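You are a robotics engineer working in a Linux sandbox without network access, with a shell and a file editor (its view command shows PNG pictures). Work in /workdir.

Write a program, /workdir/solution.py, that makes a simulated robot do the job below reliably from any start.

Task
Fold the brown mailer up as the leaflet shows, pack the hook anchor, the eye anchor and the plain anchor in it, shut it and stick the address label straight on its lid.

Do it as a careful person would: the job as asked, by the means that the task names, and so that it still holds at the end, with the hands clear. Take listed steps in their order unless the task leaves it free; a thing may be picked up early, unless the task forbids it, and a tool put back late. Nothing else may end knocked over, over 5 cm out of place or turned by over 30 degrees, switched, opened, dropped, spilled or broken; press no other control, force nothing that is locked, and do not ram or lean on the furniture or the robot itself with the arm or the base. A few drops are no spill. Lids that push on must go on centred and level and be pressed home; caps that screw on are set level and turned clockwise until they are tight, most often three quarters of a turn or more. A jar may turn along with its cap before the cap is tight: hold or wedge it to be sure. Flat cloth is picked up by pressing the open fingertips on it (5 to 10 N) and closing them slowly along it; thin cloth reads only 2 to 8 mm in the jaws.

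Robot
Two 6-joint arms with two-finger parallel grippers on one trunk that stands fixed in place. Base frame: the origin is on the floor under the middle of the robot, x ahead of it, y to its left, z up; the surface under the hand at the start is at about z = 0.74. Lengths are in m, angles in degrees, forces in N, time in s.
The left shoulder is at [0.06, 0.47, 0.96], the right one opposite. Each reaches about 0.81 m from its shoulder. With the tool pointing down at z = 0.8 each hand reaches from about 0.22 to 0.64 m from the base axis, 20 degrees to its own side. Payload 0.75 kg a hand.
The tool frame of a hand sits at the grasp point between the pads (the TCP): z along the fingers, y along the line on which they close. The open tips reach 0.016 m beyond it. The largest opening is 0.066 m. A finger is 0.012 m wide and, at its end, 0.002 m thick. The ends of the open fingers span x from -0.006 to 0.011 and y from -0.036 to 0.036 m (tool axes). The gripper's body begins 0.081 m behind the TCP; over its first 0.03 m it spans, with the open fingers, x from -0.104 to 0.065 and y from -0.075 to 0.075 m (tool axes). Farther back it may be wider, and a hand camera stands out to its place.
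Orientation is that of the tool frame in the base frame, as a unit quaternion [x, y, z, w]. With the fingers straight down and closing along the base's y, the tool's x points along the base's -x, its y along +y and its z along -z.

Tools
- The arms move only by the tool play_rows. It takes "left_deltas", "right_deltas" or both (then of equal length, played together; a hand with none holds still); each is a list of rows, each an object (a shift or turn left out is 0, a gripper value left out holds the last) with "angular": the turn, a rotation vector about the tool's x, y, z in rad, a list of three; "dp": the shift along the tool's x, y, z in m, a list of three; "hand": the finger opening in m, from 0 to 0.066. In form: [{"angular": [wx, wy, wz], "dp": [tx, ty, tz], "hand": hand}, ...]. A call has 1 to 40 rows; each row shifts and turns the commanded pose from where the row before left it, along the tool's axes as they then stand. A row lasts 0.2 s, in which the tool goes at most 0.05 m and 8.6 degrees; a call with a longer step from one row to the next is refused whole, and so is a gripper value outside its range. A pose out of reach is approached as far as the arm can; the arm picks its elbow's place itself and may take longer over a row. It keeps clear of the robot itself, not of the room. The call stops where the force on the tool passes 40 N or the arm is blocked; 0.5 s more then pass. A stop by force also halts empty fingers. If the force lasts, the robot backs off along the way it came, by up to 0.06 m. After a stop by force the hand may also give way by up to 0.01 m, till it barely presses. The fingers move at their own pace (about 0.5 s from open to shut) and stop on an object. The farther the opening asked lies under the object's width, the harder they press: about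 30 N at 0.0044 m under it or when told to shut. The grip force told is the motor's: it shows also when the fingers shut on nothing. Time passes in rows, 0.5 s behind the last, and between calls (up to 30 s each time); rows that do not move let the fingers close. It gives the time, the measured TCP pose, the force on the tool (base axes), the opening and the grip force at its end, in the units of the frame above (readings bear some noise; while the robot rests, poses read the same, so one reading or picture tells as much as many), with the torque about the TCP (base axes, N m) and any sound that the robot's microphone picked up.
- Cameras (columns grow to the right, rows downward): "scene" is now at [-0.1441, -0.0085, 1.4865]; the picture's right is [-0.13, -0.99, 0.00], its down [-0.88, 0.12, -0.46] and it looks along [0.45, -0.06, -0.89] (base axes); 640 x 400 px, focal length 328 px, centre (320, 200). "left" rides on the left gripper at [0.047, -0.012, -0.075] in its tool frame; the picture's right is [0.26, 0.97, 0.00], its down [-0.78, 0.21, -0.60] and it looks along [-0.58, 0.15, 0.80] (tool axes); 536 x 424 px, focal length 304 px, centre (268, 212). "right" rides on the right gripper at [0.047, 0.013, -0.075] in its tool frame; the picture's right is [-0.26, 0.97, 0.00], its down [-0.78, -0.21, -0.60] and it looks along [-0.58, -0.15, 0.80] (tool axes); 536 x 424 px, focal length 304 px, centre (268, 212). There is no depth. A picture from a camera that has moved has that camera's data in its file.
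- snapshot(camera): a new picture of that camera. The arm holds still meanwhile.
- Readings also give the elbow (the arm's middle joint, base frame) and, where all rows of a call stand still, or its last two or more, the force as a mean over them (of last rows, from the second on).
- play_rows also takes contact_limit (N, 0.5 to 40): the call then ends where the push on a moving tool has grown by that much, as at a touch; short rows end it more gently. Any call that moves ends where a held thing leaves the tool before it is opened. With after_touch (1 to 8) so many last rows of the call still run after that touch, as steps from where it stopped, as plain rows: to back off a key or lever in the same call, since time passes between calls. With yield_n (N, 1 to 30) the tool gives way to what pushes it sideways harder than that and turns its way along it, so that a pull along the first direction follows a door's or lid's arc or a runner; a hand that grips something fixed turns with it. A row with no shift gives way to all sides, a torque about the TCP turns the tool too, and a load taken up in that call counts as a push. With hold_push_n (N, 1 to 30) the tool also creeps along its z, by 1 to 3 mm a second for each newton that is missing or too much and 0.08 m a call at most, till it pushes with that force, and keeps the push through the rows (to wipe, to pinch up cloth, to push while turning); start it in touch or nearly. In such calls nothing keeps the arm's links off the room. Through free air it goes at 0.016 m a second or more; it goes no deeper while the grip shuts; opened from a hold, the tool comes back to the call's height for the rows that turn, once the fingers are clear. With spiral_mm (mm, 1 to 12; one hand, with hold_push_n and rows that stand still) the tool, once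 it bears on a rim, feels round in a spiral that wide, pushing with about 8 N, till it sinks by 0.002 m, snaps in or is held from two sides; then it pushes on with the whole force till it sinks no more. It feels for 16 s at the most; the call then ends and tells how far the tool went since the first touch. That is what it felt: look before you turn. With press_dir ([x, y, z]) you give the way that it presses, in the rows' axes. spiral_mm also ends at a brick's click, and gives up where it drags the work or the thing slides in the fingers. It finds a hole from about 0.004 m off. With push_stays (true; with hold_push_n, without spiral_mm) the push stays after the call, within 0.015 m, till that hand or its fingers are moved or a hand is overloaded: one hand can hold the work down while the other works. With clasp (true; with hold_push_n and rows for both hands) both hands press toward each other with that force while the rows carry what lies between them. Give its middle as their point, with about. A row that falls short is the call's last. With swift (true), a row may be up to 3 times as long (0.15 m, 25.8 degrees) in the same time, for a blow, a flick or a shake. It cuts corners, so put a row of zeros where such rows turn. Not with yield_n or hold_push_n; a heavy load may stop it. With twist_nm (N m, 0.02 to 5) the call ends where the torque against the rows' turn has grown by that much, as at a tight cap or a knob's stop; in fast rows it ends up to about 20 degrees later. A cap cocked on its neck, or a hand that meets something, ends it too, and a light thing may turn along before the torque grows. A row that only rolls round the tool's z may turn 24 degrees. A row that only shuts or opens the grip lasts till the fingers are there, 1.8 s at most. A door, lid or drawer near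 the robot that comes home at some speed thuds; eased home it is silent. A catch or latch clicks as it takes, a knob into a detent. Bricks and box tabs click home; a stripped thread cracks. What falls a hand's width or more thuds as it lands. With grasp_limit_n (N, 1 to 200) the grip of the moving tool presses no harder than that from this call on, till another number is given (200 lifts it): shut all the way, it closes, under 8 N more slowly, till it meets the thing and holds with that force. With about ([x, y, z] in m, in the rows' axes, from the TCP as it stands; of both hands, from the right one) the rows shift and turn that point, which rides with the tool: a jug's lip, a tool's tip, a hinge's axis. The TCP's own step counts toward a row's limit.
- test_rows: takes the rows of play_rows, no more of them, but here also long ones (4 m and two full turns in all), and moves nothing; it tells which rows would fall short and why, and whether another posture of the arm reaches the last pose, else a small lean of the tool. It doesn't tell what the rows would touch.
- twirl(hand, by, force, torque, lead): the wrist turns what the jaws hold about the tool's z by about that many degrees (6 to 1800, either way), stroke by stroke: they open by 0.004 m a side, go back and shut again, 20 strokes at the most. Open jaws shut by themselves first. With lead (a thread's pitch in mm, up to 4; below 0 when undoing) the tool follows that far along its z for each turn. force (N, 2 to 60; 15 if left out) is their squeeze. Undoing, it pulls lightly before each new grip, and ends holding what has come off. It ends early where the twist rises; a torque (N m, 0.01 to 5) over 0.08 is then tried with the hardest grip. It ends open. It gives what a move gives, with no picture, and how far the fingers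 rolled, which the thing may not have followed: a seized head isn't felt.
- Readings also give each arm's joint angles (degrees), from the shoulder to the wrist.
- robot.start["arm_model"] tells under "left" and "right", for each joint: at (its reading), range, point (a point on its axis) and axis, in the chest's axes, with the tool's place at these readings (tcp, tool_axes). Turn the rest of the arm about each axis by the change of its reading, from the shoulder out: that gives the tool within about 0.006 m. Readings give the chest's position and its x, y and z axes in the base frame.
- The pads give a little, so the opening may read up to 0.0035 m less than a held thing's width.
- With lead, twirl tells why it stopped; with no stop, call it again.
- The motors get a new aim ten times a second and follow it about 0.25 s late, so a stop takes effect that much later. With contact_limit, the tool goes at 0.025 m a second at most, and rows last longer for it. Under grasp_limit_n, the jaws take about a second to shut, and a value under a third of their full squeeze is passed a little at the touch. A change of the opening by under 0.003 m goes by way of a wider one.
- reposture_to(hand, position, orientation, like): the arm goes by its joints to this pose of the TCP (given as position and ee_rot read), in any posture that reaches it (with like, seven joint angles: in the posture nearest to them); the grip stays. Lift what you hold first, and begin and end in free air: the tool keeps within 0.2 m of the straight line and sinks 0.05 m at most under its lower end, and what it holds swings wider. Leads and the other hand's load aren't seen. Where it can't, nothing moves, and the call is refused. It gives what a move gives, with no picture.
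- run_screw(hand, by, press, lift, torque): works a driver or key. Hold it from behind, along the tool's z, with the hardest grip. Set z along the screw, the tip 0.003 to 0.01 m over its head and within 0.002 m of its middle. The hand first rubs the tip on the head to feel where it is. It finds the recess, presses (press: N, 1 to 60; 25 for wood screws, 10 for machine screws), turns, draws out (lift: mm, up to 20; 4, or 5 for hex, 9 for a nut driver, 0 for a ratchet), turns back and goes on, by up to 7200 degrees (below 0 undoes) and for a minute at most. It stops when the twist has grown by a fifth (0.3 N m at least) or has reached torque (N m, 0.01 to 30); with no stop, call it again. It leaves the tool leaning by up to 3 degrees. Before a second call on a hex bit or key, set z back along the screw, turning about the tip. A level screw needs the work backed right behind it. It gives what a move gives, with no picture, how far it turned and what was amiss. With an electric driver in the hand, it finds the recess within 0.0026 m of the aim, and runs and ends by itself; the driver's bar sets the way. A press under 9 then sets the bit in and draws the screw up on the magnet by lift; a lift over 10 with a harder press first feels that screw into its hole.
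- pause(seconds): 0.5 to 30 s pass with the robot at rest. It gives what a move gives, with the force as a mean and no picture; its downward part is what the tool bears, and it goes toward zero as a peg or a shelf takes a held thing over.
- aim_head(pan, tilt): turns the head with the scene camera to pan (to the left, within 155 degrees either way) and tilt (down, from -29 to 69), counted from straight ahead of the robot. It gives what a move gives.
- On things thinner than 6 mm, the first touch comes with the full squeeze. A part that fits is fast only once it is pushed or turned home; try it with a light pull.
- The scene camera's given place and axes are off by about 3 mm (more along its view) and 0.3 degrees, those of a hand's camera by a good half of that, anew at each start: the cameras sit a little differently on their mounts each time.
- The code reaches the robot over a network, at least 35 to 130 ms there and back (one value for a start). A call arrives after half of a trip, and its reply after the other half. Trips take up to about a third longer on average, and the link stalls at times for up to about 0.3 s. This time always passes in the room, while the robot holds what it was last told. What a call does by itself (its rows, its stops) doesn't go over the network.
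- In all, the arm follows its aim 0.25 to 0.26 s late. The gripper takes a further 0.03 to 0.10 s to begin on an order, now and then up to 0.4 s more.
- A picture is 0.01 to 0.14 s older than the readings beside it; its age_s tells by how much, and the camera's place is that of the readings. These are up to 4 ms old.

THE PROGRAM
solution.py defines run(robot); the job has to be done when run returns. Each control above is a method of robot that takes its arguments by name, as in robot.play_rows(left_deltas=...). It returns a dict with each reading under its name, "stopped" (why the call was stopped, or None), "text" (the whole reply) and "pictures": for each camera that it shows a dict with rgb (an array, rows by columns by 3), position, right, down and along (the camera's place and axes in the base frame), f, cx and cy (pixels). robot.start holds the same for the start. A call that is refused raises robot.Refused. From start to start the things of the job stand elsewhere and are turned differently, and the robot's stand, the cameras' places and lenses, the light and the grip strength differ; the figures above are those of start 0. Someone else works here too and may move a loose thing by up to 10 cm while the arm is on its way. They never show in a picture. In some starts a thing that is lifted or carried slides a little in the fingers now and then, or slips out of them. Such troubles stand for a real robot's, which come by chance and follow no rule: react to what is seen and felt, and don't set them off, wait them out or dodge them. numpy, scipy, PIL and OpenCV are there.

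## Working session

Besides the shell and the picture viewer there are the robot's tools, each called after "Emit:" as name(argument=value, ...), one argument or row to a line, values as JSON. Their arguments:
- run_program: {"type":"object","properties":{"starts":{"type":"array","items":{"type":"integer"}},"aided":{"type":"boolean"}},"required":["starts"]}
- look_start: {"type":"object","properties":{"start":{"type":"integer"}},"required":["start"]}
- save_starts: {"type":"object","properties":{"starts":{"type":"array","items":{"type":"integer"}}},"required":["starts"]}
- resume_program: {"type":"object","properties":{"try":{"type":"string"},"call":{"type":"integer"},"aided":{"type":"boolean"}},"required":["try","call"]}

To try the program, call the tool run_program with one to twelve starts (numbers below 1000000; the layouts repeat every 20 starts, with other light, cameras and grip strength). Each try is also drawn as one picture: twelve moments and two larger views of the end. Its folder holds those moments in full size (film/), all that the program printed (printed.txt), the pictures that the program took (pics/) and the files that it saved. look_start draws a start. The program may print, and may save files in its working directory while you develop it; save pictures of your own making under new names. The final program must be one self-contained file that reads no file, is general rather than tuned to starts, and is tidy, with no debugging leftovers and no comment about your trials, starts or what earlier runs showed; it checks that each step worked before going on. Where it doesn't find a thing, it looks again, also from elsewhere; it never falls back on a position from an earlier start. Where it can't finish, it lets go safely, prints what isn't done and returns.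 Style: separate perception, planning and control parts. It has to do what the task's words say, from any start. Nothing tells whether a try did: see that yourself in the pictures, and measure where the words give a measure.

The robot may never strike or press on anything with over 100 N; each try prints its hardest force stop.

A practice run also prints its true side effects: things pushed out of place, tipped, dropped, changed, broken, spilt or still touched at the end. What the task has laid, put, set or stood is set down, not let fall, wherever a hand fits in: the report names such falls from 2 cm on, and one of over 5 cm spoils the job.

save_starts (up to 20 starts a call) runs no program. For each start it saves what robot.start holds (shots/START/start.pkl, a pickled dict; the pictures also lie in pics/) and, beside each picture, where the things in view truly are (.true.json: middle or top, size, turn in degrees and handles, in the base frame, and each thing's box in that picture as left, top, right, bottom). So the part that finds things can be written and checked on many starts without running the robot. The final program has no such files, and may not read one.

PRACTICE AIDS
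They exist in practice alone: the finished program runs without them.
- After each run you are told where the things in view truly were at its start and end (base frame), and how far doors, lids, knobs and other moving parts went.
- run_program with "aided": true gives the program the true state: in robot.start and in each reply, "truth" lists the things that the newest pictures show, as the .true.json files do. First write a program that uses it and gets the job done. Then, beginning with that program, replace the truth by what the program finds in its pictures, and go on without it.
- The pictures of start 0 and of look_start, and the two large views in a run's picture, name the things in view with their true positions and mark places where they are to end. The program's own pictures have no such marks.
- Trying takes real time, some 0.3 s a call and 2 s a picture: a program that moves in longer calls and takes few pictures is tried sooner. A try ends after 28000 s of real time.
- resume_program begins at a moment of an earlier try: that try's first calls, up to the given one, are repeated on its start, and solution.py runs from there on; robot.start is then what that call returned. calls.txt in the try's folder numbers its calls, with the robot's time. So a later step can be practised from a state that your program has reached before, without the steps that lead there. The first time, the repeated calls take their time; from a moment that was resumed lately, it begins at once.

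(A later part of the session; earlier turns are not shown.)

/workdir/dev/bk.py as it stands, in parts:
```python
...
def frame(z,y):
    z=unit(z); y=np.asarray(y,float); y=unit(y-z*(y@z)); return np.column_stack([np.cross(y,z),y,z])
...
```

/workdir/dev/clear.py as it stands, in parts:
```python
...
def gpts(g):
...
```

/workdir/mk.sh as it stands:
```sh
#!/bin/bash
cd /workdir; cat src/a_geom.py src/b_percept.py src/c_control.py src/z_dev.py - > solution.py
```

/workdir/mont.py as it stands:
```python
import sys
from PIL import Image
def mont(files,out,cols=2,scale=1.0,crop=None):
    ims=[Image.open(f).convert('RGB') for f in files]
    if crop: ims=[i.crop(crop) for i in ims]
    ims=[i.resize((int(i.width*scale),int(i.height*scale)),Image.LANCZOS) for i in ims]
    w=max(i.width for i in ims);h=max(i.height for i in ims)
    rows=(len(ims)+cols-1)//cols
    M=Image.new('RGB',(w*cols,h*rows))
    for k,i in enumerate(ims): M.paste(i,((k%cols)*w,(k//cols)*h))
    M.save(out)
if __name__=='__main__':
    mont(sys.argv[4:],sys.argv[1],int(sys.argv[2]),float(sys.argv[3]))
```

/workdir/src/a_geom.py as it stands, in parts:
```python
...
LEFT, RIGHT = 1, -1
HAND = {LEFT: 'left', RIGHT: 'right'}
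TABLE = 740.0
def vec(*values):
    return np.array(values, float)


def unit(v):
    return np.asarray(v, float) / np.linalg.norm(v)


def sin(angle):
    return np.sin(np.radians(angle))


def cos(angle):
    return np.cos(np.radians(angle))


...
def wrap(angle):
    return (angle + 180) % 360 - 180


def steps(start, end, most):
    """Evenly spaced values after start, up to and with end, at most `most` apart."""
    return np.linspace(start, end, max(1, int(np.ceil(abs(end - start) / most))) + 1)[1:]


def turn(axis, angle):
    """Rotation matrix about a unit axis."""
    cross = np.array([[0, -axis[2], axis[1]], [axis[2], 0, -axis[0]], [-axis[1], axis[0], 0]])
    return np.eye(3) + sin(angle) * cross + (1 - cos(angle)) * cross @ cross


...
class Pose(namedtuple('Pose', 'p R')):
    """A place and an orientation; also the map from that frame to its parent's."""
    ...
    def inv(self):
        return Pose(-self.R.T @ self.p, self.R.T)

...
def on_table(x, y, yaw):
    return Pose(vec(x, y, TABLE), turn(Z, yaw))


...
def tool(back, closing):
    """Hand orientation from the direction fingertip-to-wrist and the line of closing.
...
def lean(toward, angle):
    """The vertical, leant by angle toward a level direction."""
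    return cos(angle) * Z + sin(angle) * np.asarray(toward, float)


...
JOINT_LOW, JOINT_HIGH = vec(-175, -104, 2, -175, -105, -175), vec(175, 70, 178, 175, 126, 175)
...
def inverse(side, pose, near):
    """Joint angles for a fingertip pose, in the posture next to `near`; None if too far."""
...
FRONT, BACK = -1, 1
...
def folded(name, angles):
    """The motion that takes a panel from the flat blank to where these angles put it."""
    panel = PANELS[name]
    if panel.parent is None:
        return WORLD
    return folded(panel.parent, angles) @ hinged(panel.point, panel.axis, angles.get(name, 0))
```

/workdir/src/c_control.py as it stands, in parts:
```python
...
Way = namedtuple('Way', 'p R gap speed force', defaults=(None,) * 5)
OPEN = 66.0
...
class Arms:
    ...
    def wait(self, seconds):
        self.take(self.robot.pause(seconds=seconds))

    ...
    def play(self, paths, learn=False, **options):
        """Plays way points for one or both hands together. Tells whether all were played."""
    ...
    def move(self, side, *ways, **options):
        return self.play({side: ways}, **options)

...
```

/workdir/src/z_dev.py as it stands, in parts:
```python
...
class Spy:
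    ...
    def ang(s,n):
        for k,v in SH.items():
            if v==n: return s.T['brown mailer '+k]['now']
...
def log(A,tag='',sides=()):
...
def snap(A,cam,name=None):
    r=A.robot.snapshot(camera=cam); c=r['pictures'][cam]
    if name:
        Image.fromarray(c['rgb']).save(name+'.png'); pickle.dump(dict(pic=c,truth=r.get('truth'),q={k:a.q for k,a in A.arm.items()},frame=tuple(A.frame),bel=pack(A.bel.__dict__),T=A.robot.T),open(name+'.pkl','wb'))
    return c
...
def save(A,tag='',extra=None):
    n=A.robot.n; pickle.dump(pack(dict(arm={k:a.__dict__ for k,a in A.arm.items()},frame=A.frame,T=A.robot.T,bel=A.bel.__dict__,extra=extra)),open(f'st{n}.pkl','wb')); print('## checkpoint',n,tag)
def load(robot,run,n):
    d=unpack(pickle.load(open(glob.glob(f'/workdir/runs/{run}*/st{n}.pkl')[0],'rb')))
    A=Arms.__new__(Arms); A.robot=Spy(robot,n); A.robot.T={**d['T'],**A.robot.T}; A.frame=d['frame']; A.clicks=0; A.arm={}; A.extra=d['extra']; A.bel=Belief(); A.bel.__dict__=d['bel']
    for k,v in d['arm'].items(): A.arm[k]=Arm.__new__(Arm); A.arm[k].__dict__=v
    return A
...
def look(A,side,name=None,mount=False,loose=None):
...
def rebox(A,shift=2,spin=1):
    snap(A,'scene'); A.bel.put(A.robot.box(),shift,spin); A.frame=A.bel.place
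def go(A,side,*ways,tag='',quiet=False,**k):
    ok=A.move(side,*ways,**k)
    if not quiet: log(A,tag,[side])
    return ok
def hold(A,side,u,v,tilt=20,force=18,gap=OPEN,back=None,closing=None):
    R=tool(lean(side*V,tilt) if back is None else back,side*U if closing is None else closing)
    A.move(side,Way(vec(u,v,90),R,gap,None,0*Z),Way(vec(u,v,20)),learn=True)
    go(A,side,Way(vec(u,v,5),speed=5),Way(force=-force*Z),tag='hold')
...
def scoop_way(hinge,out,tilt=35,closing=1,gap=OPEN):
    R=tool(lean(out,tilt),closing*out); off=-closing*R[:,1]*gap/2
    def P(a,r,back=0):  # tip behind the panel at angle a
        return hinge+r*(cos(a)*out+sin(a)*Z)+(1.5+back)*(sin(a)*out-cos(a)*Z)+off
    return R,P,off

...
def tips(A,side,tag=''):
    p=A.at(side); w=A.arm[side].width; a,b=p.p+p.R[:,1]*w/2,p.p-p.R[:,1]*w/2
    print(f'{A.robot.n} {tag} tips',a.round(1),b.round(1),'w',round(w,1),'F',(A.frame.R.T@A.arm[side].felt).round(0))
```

Emit:
resume_program(
  try="022_start18",
  call=22,
  aided=true,
)

```text
start 18: the program ran to its end; ended at 59 s after 20 calls; force stops 0; side effects: parcel is still touched; picture: runs/026_start18/film.png
truly, at the start (base frame, m): brown mailer middle [0.323, -0.007, 0.741], turned -89.0 degrees; hook anchor middle [0.396, -0.319, 0.755], turned -90.0 degrees; brown mailer inside top [0.327, -0.006, 0.743], turned -89.0 degrees; eye anchor middle [0.461, -0.319, 0.755], turned -90.0 degrees; plain anchor middle [0.527, -0.3, 0.756], turned -90.0 degrees; address label middle [0.493, 0.302, 0.815], turned -59.0 degrees; brown mailer left outer wall middle [0.321, 0.121, 0.741], turned to -0.0 degrees (shut 90.0, open 0.0); brown mailer left wall top middle [0.321, 0.153, 0.741], turned to 0.0 degrees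 (shut 90.0, open 0.0); brown mailer left back ear middle [0.406, 0.114, 0.741], turned to 0.0 degrees (shut 90.0, open 0.0); brown mailer left inner wall middle [0.321, 0.185, 0.741], turned to 0.0 degrees (shut 90.0, open 0.0); brown mailer left front ear middle [0.237, 0.112, 0.741], turned to -0.0 degrees (shut 90.0, open 0.0); brown mailer back wall middle [0.408, -0.006, 0.741], turned to -0.0 degrees (shut 90.0, open 0.0); brown mailer front wall middle [0.237, -0.007, 0.741], turned to 0.0 degrees (shut 90.0, open 0.0); brown mailer left lid wing middle [0.492, 0.104, 0.741], turned to 0.0 degrees (shut 90.0, open 0.0); brown mailer lid middle [0.492, -0.005, 0.741], turned to -0.0 degrees (shut 90.0, open 0.0); brown mailer right inner wall middle [0.325, -0.198, 0.741], turned to 0.0 degrees (shut 90.0, open 0.0)
truly, at the end (base frame, m): brown mailer middle [0.363, 0.011, 0.742], turned -93.0 degrees; hook anchor middle [0.395, -0.322, 0.755], turned -89.0 degrees; brown mailer inside top [0.367, 0.011, 0.743], turned -93.0 degrees; eye anchor middle [0.46, -0.321, 0.755], turned -89.0 degrees; address label middle [0.493, 0.302, 0.815], turned -59.0 degrees; brown mailer front wall middle [0.278, 0.016, 0.742], turned to 0.4 degrees (shut 90.0, open 0.0); brown mailer right front ear middle [0.272, -0.104, 0.742], turned to 0.0 degrees (shut 90.0, open 0.0); brown mailer right outer wall middle [0.356, -0.116, 0.742], turned to 0.5 degrees (shut 90.0, open 0.0); brown mailer right wall top middle [0.354, -0.148, 0.742], turned to 0.8 degrees (shut 90.0, open 0.0); brown mailer back wall middle [0.448, 0.006, 0.742], turned to 0.0 degrees (shut 90.0, open 0.0); brown mailer right inner wall middle [0.352, -0.18, 0.743], turned to -0.1 degrees (shut 90.0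, open 0.0); brown mailer left inner wall middle [0.374, 0.203, 0.742], turned to -0.0 degrees (shut 90.0, open 0.0); brown mailer left front ear middle [0.286, 0.136, 0.742], turned to 0.1 degrees (shut 90.0, open 0.0); brown mailer left wall top middle [0.372, 0.171, 0.742], turned to 0.8 degrees (shut 90.0, open 0.0); brown mailer right back ear middle [0.44, -0.113, 0.742], turned to 0.1 degrees (shut 90.0, open 0.0); brown mailer left outer wall middle [0.37, 0.138, 0.742], turned to 0.2 degrees (shut 90.0, open 0.0)
truly, parts that move: brown mailer left outer wall turns from 90 (shut) to 0 (open) degrees: -0 at the start, -0 to 0.3 on the way, 0.2 at the end; brown mailer left wall top turns from 90 (shut) to 0 (open) degrees: 0 at the start, 0 to 1 on the way, 0.8 at the end; brown mailer left back ear turns from 90 (shut) to 0 (open) degrees: 0 at the start, 0 to 0.1 on the way, 0.1 at the end; brown mailer left inner wall turns from 90 (shut) to 0 (open) degrees: 0 at the start, 0 to 0 on the way, -0 at the end; brown mailer left front ear turns from 90 (shut) to 0 (open) degrees: -0 at the start, -0 to 0.1 on the way, 0.1 at the end; brown mailer back wall turns from 90 (shut) to 0 (open) degrees: -0 at the start, -0 to -0 on the way, 0 at the end; brown mailer front wall turns from 90 (shut) to 0 (open) degrees: 0 at the start, 0 to 13.9 on the way, 0.4 at the end; brown mailer left lid wing turns from 90 (shut) to 0 (open) degrees: 0 at the start, 0 to 0 on the way, 0 at the end
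25 look r 0.68 97 tipshift [2.2 3.4 0. ] box-true [ 0.3 -2.4  0.4] 0.4
27 press tips [-51.7 -41.3   4.3] [-117.7  -41.3    1.6] w 66.0 F [-1. -3. 18.]
28 squeeze tips [-52.8 -41.2   4.3] [-114.8  -41.3    1.8] w 62.0 F [-4. -2. 18.]
32 wait F=10.8 g=5.3 tips [-50.1 -40.4   4.2] [-110.7  -42.1   12.7] w 61.2 F [-8. -7. 21.]
## checkpoint 32 
33 a=11 F=11.7 g=5.0 T=[0.07, -0.85, -0.43] tips [-50.  -40.4   4.3] [-110.5  -42.1   13.6] w 61.2 F [-10. -10.  23.]
35 a=12 F=12.4 g=5.2 T=[0.01, -0.88, -0.51] tips [-50.  -40.1   4.2] [-110.3  -42.1   14.3] w 61.2 F [-9. -8. 23.]
37 a=13 F=13.1 g=5.1 T=[0.02, -0.89, -0.44] tips [-49.8 -40.1   4.3] [-109.9  -42.1   15. ] w 61.1 F [-11. -10.  22.]
39 a=14 F=13.9 g=5.2 T=[0.03, -0.9, -0.44] tips [-49.6 -40.2   4.3] [-109.5  -42.4   16. ] w 61.1 F [-11. -11.  24.]
41 a=15 F=0.4 g=0.1 T=[0.01, -0.36, 0.1] tips [-49.9 -40.7   4.3] [-87.8 -42.3  11.9] w 38.7 F [-5. -2. 16.]
```

```bash
cd /workdir; python3 mont.py v/a.png 2 1.0 runs/026*/n0.png runs/026*/n10.png runs/026*/n14.png runs/026*/n15.png
```

```text
(no output)
```

View /workdir/v/a.png

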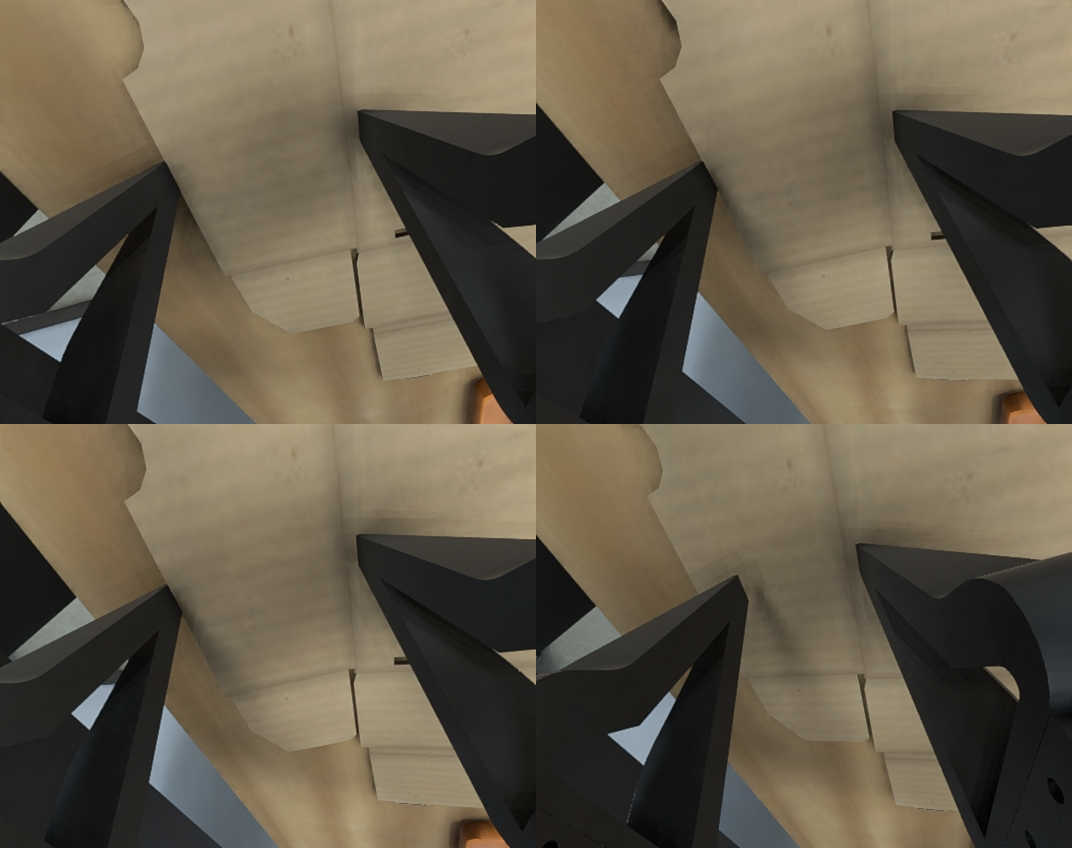

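```bash
cd /workdir; ./mk.sh <<'E'
def run(robot):
    A=load(robot,'022',22)
    A.move(LEFT,Way(vec(0,200,150)))
    for edge,sq,pr in ((vec(-114.6,-40,0),4,16),(vec(-114.6,-40,0),13,24),(vec(-114.6,-40,0),20,28)):
        side=RIGHT; out=-U; closing=-1; clear=2.5
        ax=np.cross(out,Z)
        def R(a): return turn(ax,a)@tool(Z,closing*out)
        def P(a,w,z=0): return heel+turn(ax,a)@out*w/2+z*Z
        heel=edge+(clear-OPEN)*out+3*Z
        A.move(side,Way(P(-2,OPEN,40),R(-2),OPEN,None,0*Z),Way(P(-2,OPEN,14)),learn=True,grasp_limit_n=sq)
        look(A,side)
        A.move(side,Way(P(-2,OPEN,8),R(-2)),learn=True)
        A.move(side,Way(P(-2.5,OPEN,1),R(-2.5),speed=3),Way(force=-pr*Z)); tips(A,side,'press')
        A.arm[side].gap=0
        A.move(side,Way(P(-2.5,62,0)),Way(),Way(),Way()); tips(A,side,f"squeeze T={A.robot.last['right_torque']}")
        for a in (3,8,12,14,16,19,23,28,34):
            A.move(side,Way(P(a,62),R(a))); print(f"a={a} F={A.robot.ang('F')} g={A.robot.last['right_grip_force']} T={A.robot.last['right_torque'][1]} Fz={A.arm[side].felt[2]} w={A.arm[side].width:.1f}")
            if A.arm[side].width<54: break
        A.arm[side].gap=A.arm[side].width
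        A.move(side,Way(force=0*Z),Way(P(a,62,25),speed=8),Way(gap=OPEN),grasp_limit_n=200)
        rebox(A)
        if A.robot.ang('F')>4: break
E
```

```text
(no output)
```

Emit:
resume_program(
  try="022_start18",
  call=22,
  aided=true,
)

```text
start 18: the program ran to its end; ended at 65 s after 26 calls; force stops 0; side effects: none; picture: runs/027_start18/film.png
truly, at the start (base frame, m): brown mailer middle [0.323, -0.007, 0.741], turned -89.0 degrees; hook anchor middle [0.396, -0.319, 0.755], turned -90.0 degrees; brown mailer inside top [0.327, -0.006, 0.743], turned -89.0 degrees; eye anchor middle [0.461, -0.319, 0.755], turned -90.0 degrees; plain anchor middle [0.527, -0.3, 0.756], turned -90.0 degrees; address label middle [0.493, 0.302, 0.815], turned -59.0 degrees; brown mailer left outer wall middle [0.321, 0.121, 0.741], turned to -0.0 degrees (shut 90.0, open 0.0); brown mailer left wall top middle [0.321, 0.153, 0.741], turned to 0.0 degrees (shut 90.0, open 0.0); brown mailer left back ear middle [0.406, 0.114, 0.741], turned to 0.0 degrees (shut 90.0, open 0.0); brown mailer left inner wall middle [0.321, 0.185, 0.741], turned to 0.0 degrees (shut 90.0, open 0.0); brown mailer left front ear middle [0.237, 0.112, 0.741], turned to -0.0 degrees (shut 90.0, open 0.0); brown mailer back wall middle [0.408, -0.006, 0.741], turned to -0.0 degrees (shut 90.0, open 0.0); brown mailer front wall middle [0.237, -0.007, 0.741], turned to 0.0 degrees (shut 90.0, open 0.0); brown mailer left lid wing middle [0.492, 0.104, 0.741], turned to 0.0 degrees (shut 90.0, open 0.0); brown mailer lid middle [0.492, -0.005, 0.741], turned to -0.0 degrees (shut 90.0, open 0.0); brown mailer right inner wall middle [0.325, -0.198, 0.741],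 turned to 0.0 degrees (shut 90.0, open 0.0)
truly, at the end (base frame, m): brown mailer middle [0.364, 0.009, 0.742], turned -91.0 degrees; hook anchor middle [0.395, -0.322, 0.755], turned -89.0 degrees; brown mailer inside top [0.368, 0.009, 0.743], turned -91.0 degrees; eye anchor middle [0.46, -0.321, 0.755], turned -89.0 degrees; address label middle [0.493, 0.302, 0.815], turned -59.0 degrees; brown mailer front wall middle [0.279, 0.01, 0.745], turned to 7.0 degrees (shut 90.0, open 0.0); brown mailer right front ear middle [0.279, -0.11, 0.745], turned to 0.1 degrees (shut 90.0, open 0.0); brown mailer right outer wall middle [0.362, -0.118, 0.742], turned to 0.5 degrees (shut 90.0, open 0.0); brown mailer right wall top middle [0.362, -0.151, 0.742], turned to 0.6 degrees (shut 90.0, open 0.0); brown mailer left inner wall middle [0.366, 0.201, 0.742], turned to -0.0 degrees (shut 90.0, open 0.0); brown mailer left front ear middle [0.282, 0.13, 0.745], turned to 0.2 degrees (shut 90.0, open 0.0); brown mailer left wall top middle [0.366, 0.169, 0.742], turned to 0.5 degrees (shut 90.0, open 0.0); brown mailer back wall middle [0.45, 0.008, 0.742], turned to -0.0 degrees (shut 90.0, open 0.0); brown mailer right inner wall middle [0.362, -0.182, 0.743], turned to -0.1 degrees (shut 90.0, open 0.0); brown mailer left outer wall middle [0.366, 0.137, 0.742], turned to 0.1 degrees (shut 90.0, open 0.0); brown mailer right back ear middle [0.447, -0.112, 0.742], turned to 0.3 degrees (shut 90.0, open 0.0)
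truly, parts that move: brown mailer left outer wall turns from 90 (shut) to 0 (open) degrees: -0 at the start, -0 to 0.4 on the way, 0.1 at the end; brown mailer left wall top turns from 90 (shut) to 0 (open) degrees: 0 at the start, 0 to 1 on the way, 0.5 at the end; brown mailer left back ear turns from 90 (shut) to 0 (open) degrees: 0 at the start, 0 to 0.1 on the way, 0.1 at the end; brown mailer left inner wall turns from 90 (shut) to 0 (open) degrees: 0 at the start, 0 to 0 on the way, -0 at the end; brown mailer left front ear turns from 90 (shut) to 0 (open) degrees: -0 at the start, -0 to 0.2 on the way, 0.2 at the end; brown mailer back wall turns from 90 (shut) to 0 (open) degrees: -0 at the start, -0 to -0 on the way, -0 at the end; brown mailer front wall turns from 90 (shut) to 0 (open) degrees: 0 at the start, 0 to 24.7 on the way, 7 at the end; brown mailer left lid wing turns from 90 (shut) to 0 (open) degrees: 0 at the start, 0 to 0 on the way, 0 at the end
25 look r 0.73 90 tipshift [ 1.8  1.9 -0.6] box-true [ 0.7 -1.1  0.3] 0.2
27 press tips [-50.5 -39.7   4. ] [-116.2  -39.4    1.2] w 65.7 F [-0.  2. 13.]
28 squeeze T=[-0.02, -0.1, -0.15] tips [-52.6 -39.5   3.7] [-116.2  -39.4    1.2] w 63.7 F [-1.  1. 14.]
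a=3 F=5.2 g=3.6 T=-0.73 Fz=19.5 w=61.8
a=8 F=0.2 g=0.0 T=-0.4 Fz=13.3 w=42.2
34 look r 0.68 95 tipshift [-0.5  1.3 -0.2] box-true [ 1.1 -2.1  0.3] -0.3
36 press tips [-50.5 -41.    3.5] [-115.8  -40.9    0.9] w 65.3 F [-0. -1. 18.]
37 squeeze T=[-0.07, -0.14, -0.08] tips [-51.4 -41.    3.5] [-114.9  -40.9    1. ] w 63.5 F [ 1.  5. 21.]
a=3 F=5.0 g=11.5 T=-0.95 Fz=25.8 w=63.4
a=8 F=8.6 g=10.2 T=-1.03 Fz=26.0 w=62.9
a=12 F=11.9 g=11.7 T=-1.04 Fz=26.5 w=62.6
a=14 F=13.3 g=11.5 T=-1.05 Fz=27.5 w=62.1
a=16 F=14.7 g=11.4 T=-1.03 Fz=26.8 w=62.1
a=19 F=17.0 g=10.5 T=-1.03 Fz=27.2 w=62.1
a=23 F=20.5 g=12.3 T=-1.03 Fz=29.3 w=62.2
a=28 F=24.7 g=11.8 T=-0.98 Fz=30.3 w=61.5
a=34 F=7.0 g=0.0 T=-0.22 Fz=23.1 w=30.5
```

```bash
cd /workdir; cat >> src/z_dev.py <<'E'
def drag2(A,target,force=7,pts=None,speed=8,tilt=15):
    pts=pts or {s:vec(0,s*115,3) for s in HAND}
    R={s:tool(lean(s*V,tilt),V) for s in HAND}
    A.play({s:[Way(pts[s]+70*Z,R[s],0,None,0*Z),Way(pts[s]+12*Z)] for s in HAND},learn=True,grasp_limit_n=200)
    rel=A.frame.inv@target; n=max(1,int(abs(rel.yaw)/5))
    P={s:[k*rel.p*[1,1,0]+turn(Z,k*rel.yaw)@pts[s] for k in np.linspace(0,1,n+1)] for s in HAND}
    A.play({s:[Way(pts[s],speed=4),Way(force=-force*Z)]+[Way(b,speed=speed,force=-force*Z+0.5*force*unit(b-a)) for a,b in zip(P[s],P[s][1:])]+[Way(),Way(force=-force*Z)] for s in HAND})
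    A.frame=target; log(A,'dragged',HAND)
    A.play({s:[Way(force=0*Z),Way(pts[s]+70*Z,speed=20)] for s in HAND}); rebox(A)
def nip(A,side,edge,out,angle,closing=1,sidelean=0,clear=2.5,squeeze=13,press=24,tag='nip'):
    ax=np.cross(out,Z)
    def R(a): return turn(ax,a)@tool(lean(ax,sidelean),closing*out)
    def P(a,w,z=0): return heel+turn(ax,a)@out*w/2+z*Z
    heel=edge+(clear-OPEN)*out+3*Z; a0=-2.2
    A.move(side,Way(P(a0,OPEN,50),R(a0),OPEN,None,0*Z),Way(P(a0,OPEN,18)),learn=True,grasp_limit_n=squeeze)
    look(A,side)
    A.move(side,Way(P(a0,OPEN,8),R(a0)),learn=True)
    A.move(side,Way(P(a0,OPEN,1),speed=3),Way(force=-press*Z))
    A.arm[side].gap=54
    A.move(side,Way(P(a0,63,0)),Way(),Way(),Way(),*[Way(P(a,62.5),R(a)) for a in steps(a0,angle,3)],Way(),Way()); tips(A,side,tag); log(A)
    A.arm[side].gap=OPEN
    go(A,side,Way(),Way(),Way(force=0*Z),Way(P(angle,62,25)+5*out,speed=8),Way(P(angle/2,62,60),R(angle/2)),tag='free',grasp_limit_n=200)
E
./mk.sh <<'E'
def run(robot):
    A=load(robot,'022',22)
    drag2(A,on_table(378,15,0))
    A.move(LEFT,Way(vec(0,200,150)))
    nip(A,RIGHT,vec(-114.6,-40,0),-U,24,closing=-1); rebox(A)
    nip(A,RIGHT,vec(-114.3,-40,0),-U,34,closing=-1)
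    rebox(A); save(A,'nipped')
    A.move(RIGHT,Way(vec(-90,-70,100)))
    hold(A,LEFT,30,60,gap=0,back=lean(V,35),closing=V)
    side=RIGHT; out=-U; hinge=vec(-56.5,-50,1.5)
    R,P,off=scoop_way(hinge,out,15,-1,gap=OPEN)
    s=hinge+62*out+off
    A.move(side,Way(s+60*Z,R,OPEN,None,0*Z),Way(s+25*Z),learn=True)
    look(A,side)
    go(A,side,Way(s+2*Z,R,speed=8),Way(hinge+50*out+off+2*Z,speed=3),tag='under')
    for aa in (((15,48),(30,46),(45,44)),((60,43),(75,42),(90,42)),((105,42),(120,42),(135,42)),((150,42),)):
        go(A,side,*[Way(P(a,r),speed=6) for a,r in aa],tag=str(aa[-1]))
    A.wait(6); snap(A,'scene','s150'); log(A,'held')
    go(A,side,*[Way(P(a,42),speed=10) for a in (130,110,90,75)],Way(P(75,42)+60*Z),tag='out'); snap(A,'scene','end'); log(A,'rest'); save(A)
E
```

```text
(no output)
```

Emit:
resume_program(
  try="022_start18",
  call=22,
  aided=true,
)

```text
start 18: the program ran to its end; ended at 90 s after 33 calls; force stops 2, the hardest at 40 N; side effects: parcel is still touched; picture: runs/028_start18/film.png
truly, at the start (base frame, m): brown mailer middle [0.323, -0.007, 0.741], turned -89.0 degrees; hook anchor middle [0.396, -0.319, 0.755], turned -90.0 degrees; brown mailer inside top [0.327, -0.006, 0.743], turned -89.0 degrees; eye anchor middle [0.461, -0.319, 0.755], turned -90.0 degrees; plain anchor middle [0.527, -0.3, 0.756], turned -90.0 degrees; address label middle [0.493, 0.302, 0.815], turned -59.0 degrees; brown mailer left outer wall middle [0.321, 0.121, 0.741], turned to -0.0 degrees (shut 90.0, open 0.0); brown mailer left wall top middle [0.321, 0.153, 0.741], turned to 0.0 degrees (shut 90.0, open 0.0); brown mailer left back ear middle [0.406, 0.114, 0.741], turned to 0.0 degrees (shut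 90.0, open 0.0); brown mailer left inner wall middle [0.321, 0.185, 0.741], turned to 0.0 degrees (shut 90.0, open 0.0); brown mailer left front ear middle [0.237, 0.112, 0.741], turned to -0.0 degrees (shut 90.0, open 0.0); brown mailer back wall middle [0.408, -0.006, 0.741], turned to -0.0 degrees (shut 90.0, open 0.0); brown mailer front wall middle [0.237, -0.007, 0.741], turned to 0.0 degrees (shut 90.0, open 0.0); brown mailer left lid wing middle [0.492, 0.104, 0.741], turned to 0.0 degrees (shut 90.0, open 0.0); brown mailer lid middle [0.492, -0.005, 0.741], turned to -0.0 degrees (shut 90.0, open 0.0); brown mailer right inner wall middle [0.325, -0.198, 0.741], turned to 0.0 degrees (shut 90.0, open 0.0)
truly, at the end (base frame, m): brown mailer middle [0.416, 0.031, 0.741], turned -73.0 degrees; hook anchor middle [0.395, -0.322, 0.755], turned -89.0 degrees; brown mailer inside top [0.42, 0.033, 0.743], turned -73.0 degrees; eye anchor middle [0.46, -0.321, 0.755], turned -89.0 degrees; plain anchor middle [0.526, -0.301, 0.756], turned -89.0 degrees; address label middle [0.493, 0.302, 0.815], turned -59.0 degrees; brown mailer left outer wall middle [0.379, 0.154, 0.742], turned to 0.4 degrees (shut 90.0, open 0.0); brown mailer back wall middle [0.498, 0.056, 0.742], turned to 0.0 degrees (shut 90.0, open 0.0); brown mailer left wall top middle [0.37, 0.185, 0.742], turned to 0.3 degrees (shut 90.0, open 0.0); brown mailer front wall middle [0.341, 0.009, 0.761], turned to 42.1 degrees (shut 90.0, open 0.0); brown mailer left front ear middle [0.308, 0.124, 0.76], turned to 0.5 degrees (shut 90.0, open 0.0); brown mailer right front ear middle [0.376, -0.105, 0.76], turned to 0.2 degrees (shut 90.0, open 0.0); brown mailer left inner wall middle [0.361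, 0.215, 0.742], turned to -0.1 degrees (shut 90.0, open 0.0); brown mailer left lid wing middle [0.548, 0.184, 0.742], turned to 0.2 degrees (shut 90.0, open 0.0); brown mailer lid middle [0.578, 0.08, 0.742], turned to -0.0 degrees (shut 90.0, open 0.0); brown mailer right outer wall middle [0.452, -0.091, 0.742], turned to 0.1 degrees (shut 90.0, open 0.0)
truly, parts that move: brown mailer left outer wall turns from 90 (shut) to 0 (open) degrees: -0 at the start, -0 to 0.6 on the way, 0.4 at the end; brown mailer left wall top turns from 90 (shut) to 0 (open) degrees: 0 at the start, 0 to 1 on the way, 0.3 at the end; brown mailer left back ear turns from 90 (shut) to 0 (open) degrees: 0 at the start, 0 to 0.4 on the way, 0.4 at the end; brown mailer left inner wall turns from 90 (shut) to 0 (open) degrees: 0 at the start, -0.1 to 0 on the way, -0.1 at the end; brown mailer left front ear turns from 90 (shut) to 0 (open) degrees: -0 at the start, -0 to 0.6 on the way, 0.5 at the end; brown mailer back wall turns from 90 (shut) to 0 (open) degrees: -0 at the start, -0 to 0.1 on the way, 0 at the end; brown mailer front wall turns from 90 (shut) to 0 (open) degrees: 0 at the start, 0 to 75.9 on the way, 42.1 at the end; brown mailer left lid wing turns from 90 (shut) to 0 (open) degrees: 0 at the start, 0 to 0.2 on the way, 0.2 at the end
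24 dragged l(5,120,4) e(5,5,0) F(5,-3,7) w0.2 r(3,-117,4) e(3,-2,1) F(-4,-4,6) w0.0 |  box(1,2,1 y-1 t0)
29 look r 0.71 91 tipshift [ 0.9  1.2 -0.4] box-true [ 0.3 -1.4  0.4] 0.1
32 nip tips [-48.5 -39.5   4. ] [-98.2 -43.3  19. ] w 52.0 F [-7. -1. 25.]
32  |  box(2,3,1 y2 t0)
  !! 33 stopped in row 1 (right hand): the force on the tool passed its limit at 40 N (the readings are from after the []
33 free r(-73,-42,13) e(0,0,0) F(2,3,2) w56.5 |  box(5,3,2 y3 t0)
36 look r 0.75 91 tipshift [ 0.   0.5 -0.2] box-true [ 0.8 -1.4  0.4] -0.5
  !! 39 stopped in row 18 (right hand): the force on the tool passed its limit at 40 N (the readings are from after th []
39 nip tips [-42.7 -41.2   4.7] [-100.4  -45.6   29.3] w 62.9 F [ 8. 10. -3.]
39  | F=7 box(7,7,1 y4 t0)
40 free r(-79,-43,66) e(1,-3,-6) F(10,12,-4) w65.5 | F=7 box(8,7,2 y4 t0)
## checkpoint 41 nipped
44 hold l(27,59,4) e(-3,-1,-1) F(-2,-3,16) w0.2 | F=7 box(-1,1,1 y0 t0)
46 look r 0.77 86 tipshift [-0.2 -0.4 -0. ] box-true [ 1.5 -0.9  0.4] -0.1
47 under r(-80,-48,11) e(-6,2,-1) F(-11,-11,3) w65.8 | F=7 box(-1,2,1 y0 t0)
48 (45, 44) r(-67,-52,30) e(-10,-2,-10) F(-5,-2,-9) w65.8 | F=25 box(6,2,1 y3 t0)
49 (90, 42) r(-38,-47,49) e(-12,3,-3) F(-14,-13,3) w65.8 | F=50 box(16,5,1 y8 t0)
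50 (135, 42) r(-9,-42,41) e(-13,8,-0) F(-14,-11,4) w65.8 | F=76 box(17,4,1 y9 t0)
51 (150, 42) r(-3,-42,31) e(-14,8,-1) F(-14,-11,4) w65.8 | F=75 box(21,5,1 y11 t0)
53 held | F=75 box(22,5,1 y11 t0)
54 out r(-36,-50,109) e(1,-0,-2) F(-0,-1,-5) w65.8 | F=42 box(23,5,1 y12 t0)
55 rest | F=42 box(23,5,1 y12 t0)
## checkpoint 55
```

```bash
cd /workdir; cat > /tmp/t.py <<'E'
exec(open('/workdir/dev/clear.py').read())
import itertools
G=gpts(3); far=G[:,2]<-30; G=G[far]
def clr(W):
    return min(W[:,2].min()-TABLE-3,np.maximum(W[:,0]-180,W[:,2]-830).min(),np.max([W[:,1]+230,W[:,2]-np.where(W[:,1]<-255,775,757),240-W[:,0]],0).min())
side=RIGHT; end=FRONT; ear=('ear',end,side); wall='front'
TH=[15,30,50,70,90,110,130,145,156]
for bx,yaw,sg,flip in itertools.product((335,365),(-20,0,20),(1,-1),(0,1)):
    box=on_table(bx,25,yaw); layers=[]
    for th in TH:
        L=[]
        for ph in ((45,55) if th==15 else range(-28,57,12)):
            if th>95 and ph>0: continue
            for psi in range(5,75,10):
                T=box@folded(ear,{wall:th,ear:ph}); P=T@Pose(vec(end*80,side*118,1.5),tool(cos(psi)*side*V+sin(psi)*U*end,Z*sg))
                q=inverse(side,P,vec(30,40,90,0,60,0))
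                if q is None: continue
                if (q[4]<0)!=bool(flip): q=q+vec(0,0,0,180,-2*q[4],180)
                q=wrap(q); jm=min((q-JOINT_LOW).min(),(JOINT_HIGH-q).min(),abs(q[4])-12,q[2]-30)
                L.append((min(clr(P(G)),jm*1.5),ph,psi,q))
        layers.append(L)
    best=[(m,[(ph,psi)],q) for m,ph,psi,q in layers[0]]
    for L in layers[1:]:
        nb=[]
        for m,ph,psi,q in L:
            c=[(min(m,b[0])-0.01*abs(psi-b[1][-1][1]),b[1]+[(ph,psi)],q) for b in best if abs(b[1][-1][0]-ph)<=25 and 0<=psi-b[1][-1][1]<=10 and np.abs(q-b[2]).max()<60]
            if c: nb.append(max(c,key=lambda x:x[0]))
        best=nb
    if best:
        b=max(best,key=lambda x:x[0])
        if b[0]>-5: print(bx,yaw,sg,flip,round(b[0]),b[1],np.round(b[2]))
E
time python3 /tmp/t.py
```

```text
335 0 1 0 8 [(45, 15), (44, 25), (32, 35), (20, 45), (-4, 55), (-28, 55), (-28, 55), (-28, 55), (-28, 55)] [ 36.  48.  91.  55.  73. 139.]
335 0 -1 1 11 [(55, 5), (44, 15), (32, 25), (20, 35), (-4, 35), (-16, 35), (-28, 35), (-28, 45), (-28, 45)] [  35.   44.  100. -116.  -63.  132.]
335 20 1 0 8 [(55, 15), (56, 25), (44, 35), (32, 45), (8, 55), (-16, 55), (-28, 55), (-28, 55), (-28, 55)] [ 35.  62.  62.  41.  95. 141.]
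335 20 -1 1 11 [(55, 5), (56, 15), (56, 25), (44, 35), (20, 45), (-4, 45), (-28, 45), (-28, 45), (-28, 45)] [  34.   56.   72. -133.  -84.  136.]
365 -20 1 0 3 [(55, 5), (56, 15), (44, 25), (32, 35), (20, 45), (-4, 55), (-28, 55), (-28, 55), (-28, 55)] [ 38.  42. 106.  74.  57. 137.]
365 -20 -1 1 2 [(55, 5), (44, 5), (44, 15), (32, 25), (20, 35), (-4, 35), (-28, 35), (-28, 35), (-28, 35)] [ 42.  37. 121. -73. -44. 110.]
365 0 1 0 8 [(45, 15), (44, 25), (44, 35), (32, 45), (8, 55), (-16, 55), (-28, 55), (-28, 55), (-28, 55)] [ 34.  51.  84.  53.  76. 142.]
365 0 -1 1 11 [(55, 5), (44, 15), (32, 25), (20, 35), (-4, 35), (-28, 35), (-28, 35), (-28, 45), (-28, 45)] [  33.   47.   93. -119.  -66.  135.]
365 20 1 0 4 [(55, 15), (56, 25), (44, 35), (32, 45), (8, 55), (-16, 55), (-28, 55), (-28, 55), (-28, 55)] [ 34.  67.  49.  41. 101. 144.]
365 20 -1 1 11 [(55, 15), (56, 25), (44, 35), (32, 45), (20, 45), (-4, 45), (-28, 45), (-28, 45), (-28, 45)] [  32.   61.   62. -134.  -89.  139.]
real	0m10.540s
user	0m8.762s
sys	0m0.270s
```

```bash
cd /workdir; python3 - <<'E'
import json,glob
for s in range(20):
    T={}
    for f in glob.glob(f'shots/{s}/pics/*.true.json'):
        for t in json.load(open(f))['things']: T[t['name']]=t
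    def p(n):
        t=T.get(n)
        return '      -        ' if not t else f"({t['centre'][0]*1000:.0f},{t['centre'][1]*1000:.0f},{t.get('yaw',0):.0f})"
    tray=[n for n in T if 'tray' in n]
    print(s,'M',p('brown mailer'),'tray',tray and p(tray[0]),'h',p('hook anchor'),'e',p('eye anchor'),'p',p('plain anchor'),'L',p('address label'),[n for n in T if 'mailer' not in n and 'anchor' not in n and 'label' not in n])
E
python3 mont.py v/a.png 4 0.6 $(for i in 0 1 2 3 4 5 6 7 8 9 10 11 12 13 14 15 16 17 18 19; do echo shots/$i/pics/000_scene.png; done)
```

```text
0 M (329,23,-116) tray (462,-315,-90) h (398,-319,-89) e (463,-319,-90) p (529,-300,-90) L (513,257,-82) ['orange sample tray']
1 M (250,-57,-83) tray (410,-365,-90) h (346,-369,-90) e (411,-369,-90) p (477,-350,-90) L (419,263,-95) ['orange sample tray', 'blue shorts']
2 M (304,-33,-114) tray (406,-355,-84) h (342,-365,-84) e (407,-358,-84) p (470,-332,-84) L (463,268,-92) ['orange sample tray']
3 M (285,-124,-71) tray (517,-342,-99) h (452,-336,-99) e (517,-345,-99) p (585,-337,-99) L (383,292,-90) ['orange sample tray']
4 M (264,-36,-83) tray (410,-365,-90) h (346,-369,-90) e (411,-369,-90) p (477,-350,-90) L (406,279,-88) ['orange sample tray']
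5 M (300,-77,-81) tray (313,-451,-176) h (305,-387,-176) e (309,-452,-176) p (333,-517,-176) L (382,304,-102) ['orange sample tray']
6 M (348,49,-81) tray (460,-315,-90) h (396,-319,-90) e (461,-319,-90) p (527,-300,-90) L (434,255,-65) ['orange sample tray']
7 M (323,-1,-104) tray [] h (396,-319,-90) e (461,-319,-90) p (527,-300,-90) L (490,299,-118) []
8 M (357,3,-96) tray [] h (396,-369,-90) e (461,-369,-90) p (527,-350,-90) L (437,296,-114) []
9 M (341,50,-73) tray [] h (396,-319,-90) e (461,-319,-90) p (527,-300,-90) L (469,300,-86) []
10 M (461,-1,125) tray (409,-365,-88) h (344,-371,-88) e (409,-369,-88) p (475,-348,-88) L (428,286,-109) ['orange sample tray', 'blue shorts']
11 M (325,35,-82) tray (460,-315,-90) h (396,-319,-90) e (461,-319,-90) p (527,-300,-90) L (494,303,-85) ['orange sample tray']
12 M (310,18,-84) tray [] h (396,-319,-90) e (461,-319,-90) p (527,-300,-90) L (512,290,-96) []
13 M (346,-23,-105) tray (460,-315,-90) h (396,-319,-90) e (461,-319,-90) p (527,-300,-90) L (460,323,-117) ['orange sample tray']
14 M (303,-48,-66) tray (410,-365,-90) h (346,-369,-90) e (411,-369,-90) p (477,-350,-90) L (436,296,-123) ['orange sample tray']
15 M (320,-47,-75) tray (447,-367,-89) h (382,-371,-89) e (447,-370,-89) p (513,-351,-89) L (394,270,-88) ['orange sample tray']
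16 M (335,20,-83) tray [] h (628,-264,100) e (564,-275,100) p (502,-305,100) L (395,322,-98) []
17 M (291,-71,-81) tray (482,-314,-93) h (418,-313,-93) e (482,-317,-94) p (549,-302,-93) L (414,286,-103) ['orange sample tray']
18 M (323,-7,-89) tray [] h (396,-319,-90) e (461,-319,-90) p (527,-300,-90) L (493,302,-59) []
19 M (255,-74,-95) tray (410,-315,-90) h (346,-319,-90) e (411,-319,-90) p (477,-300,-90) L (430,260,-91) ['orange sample tray']
```

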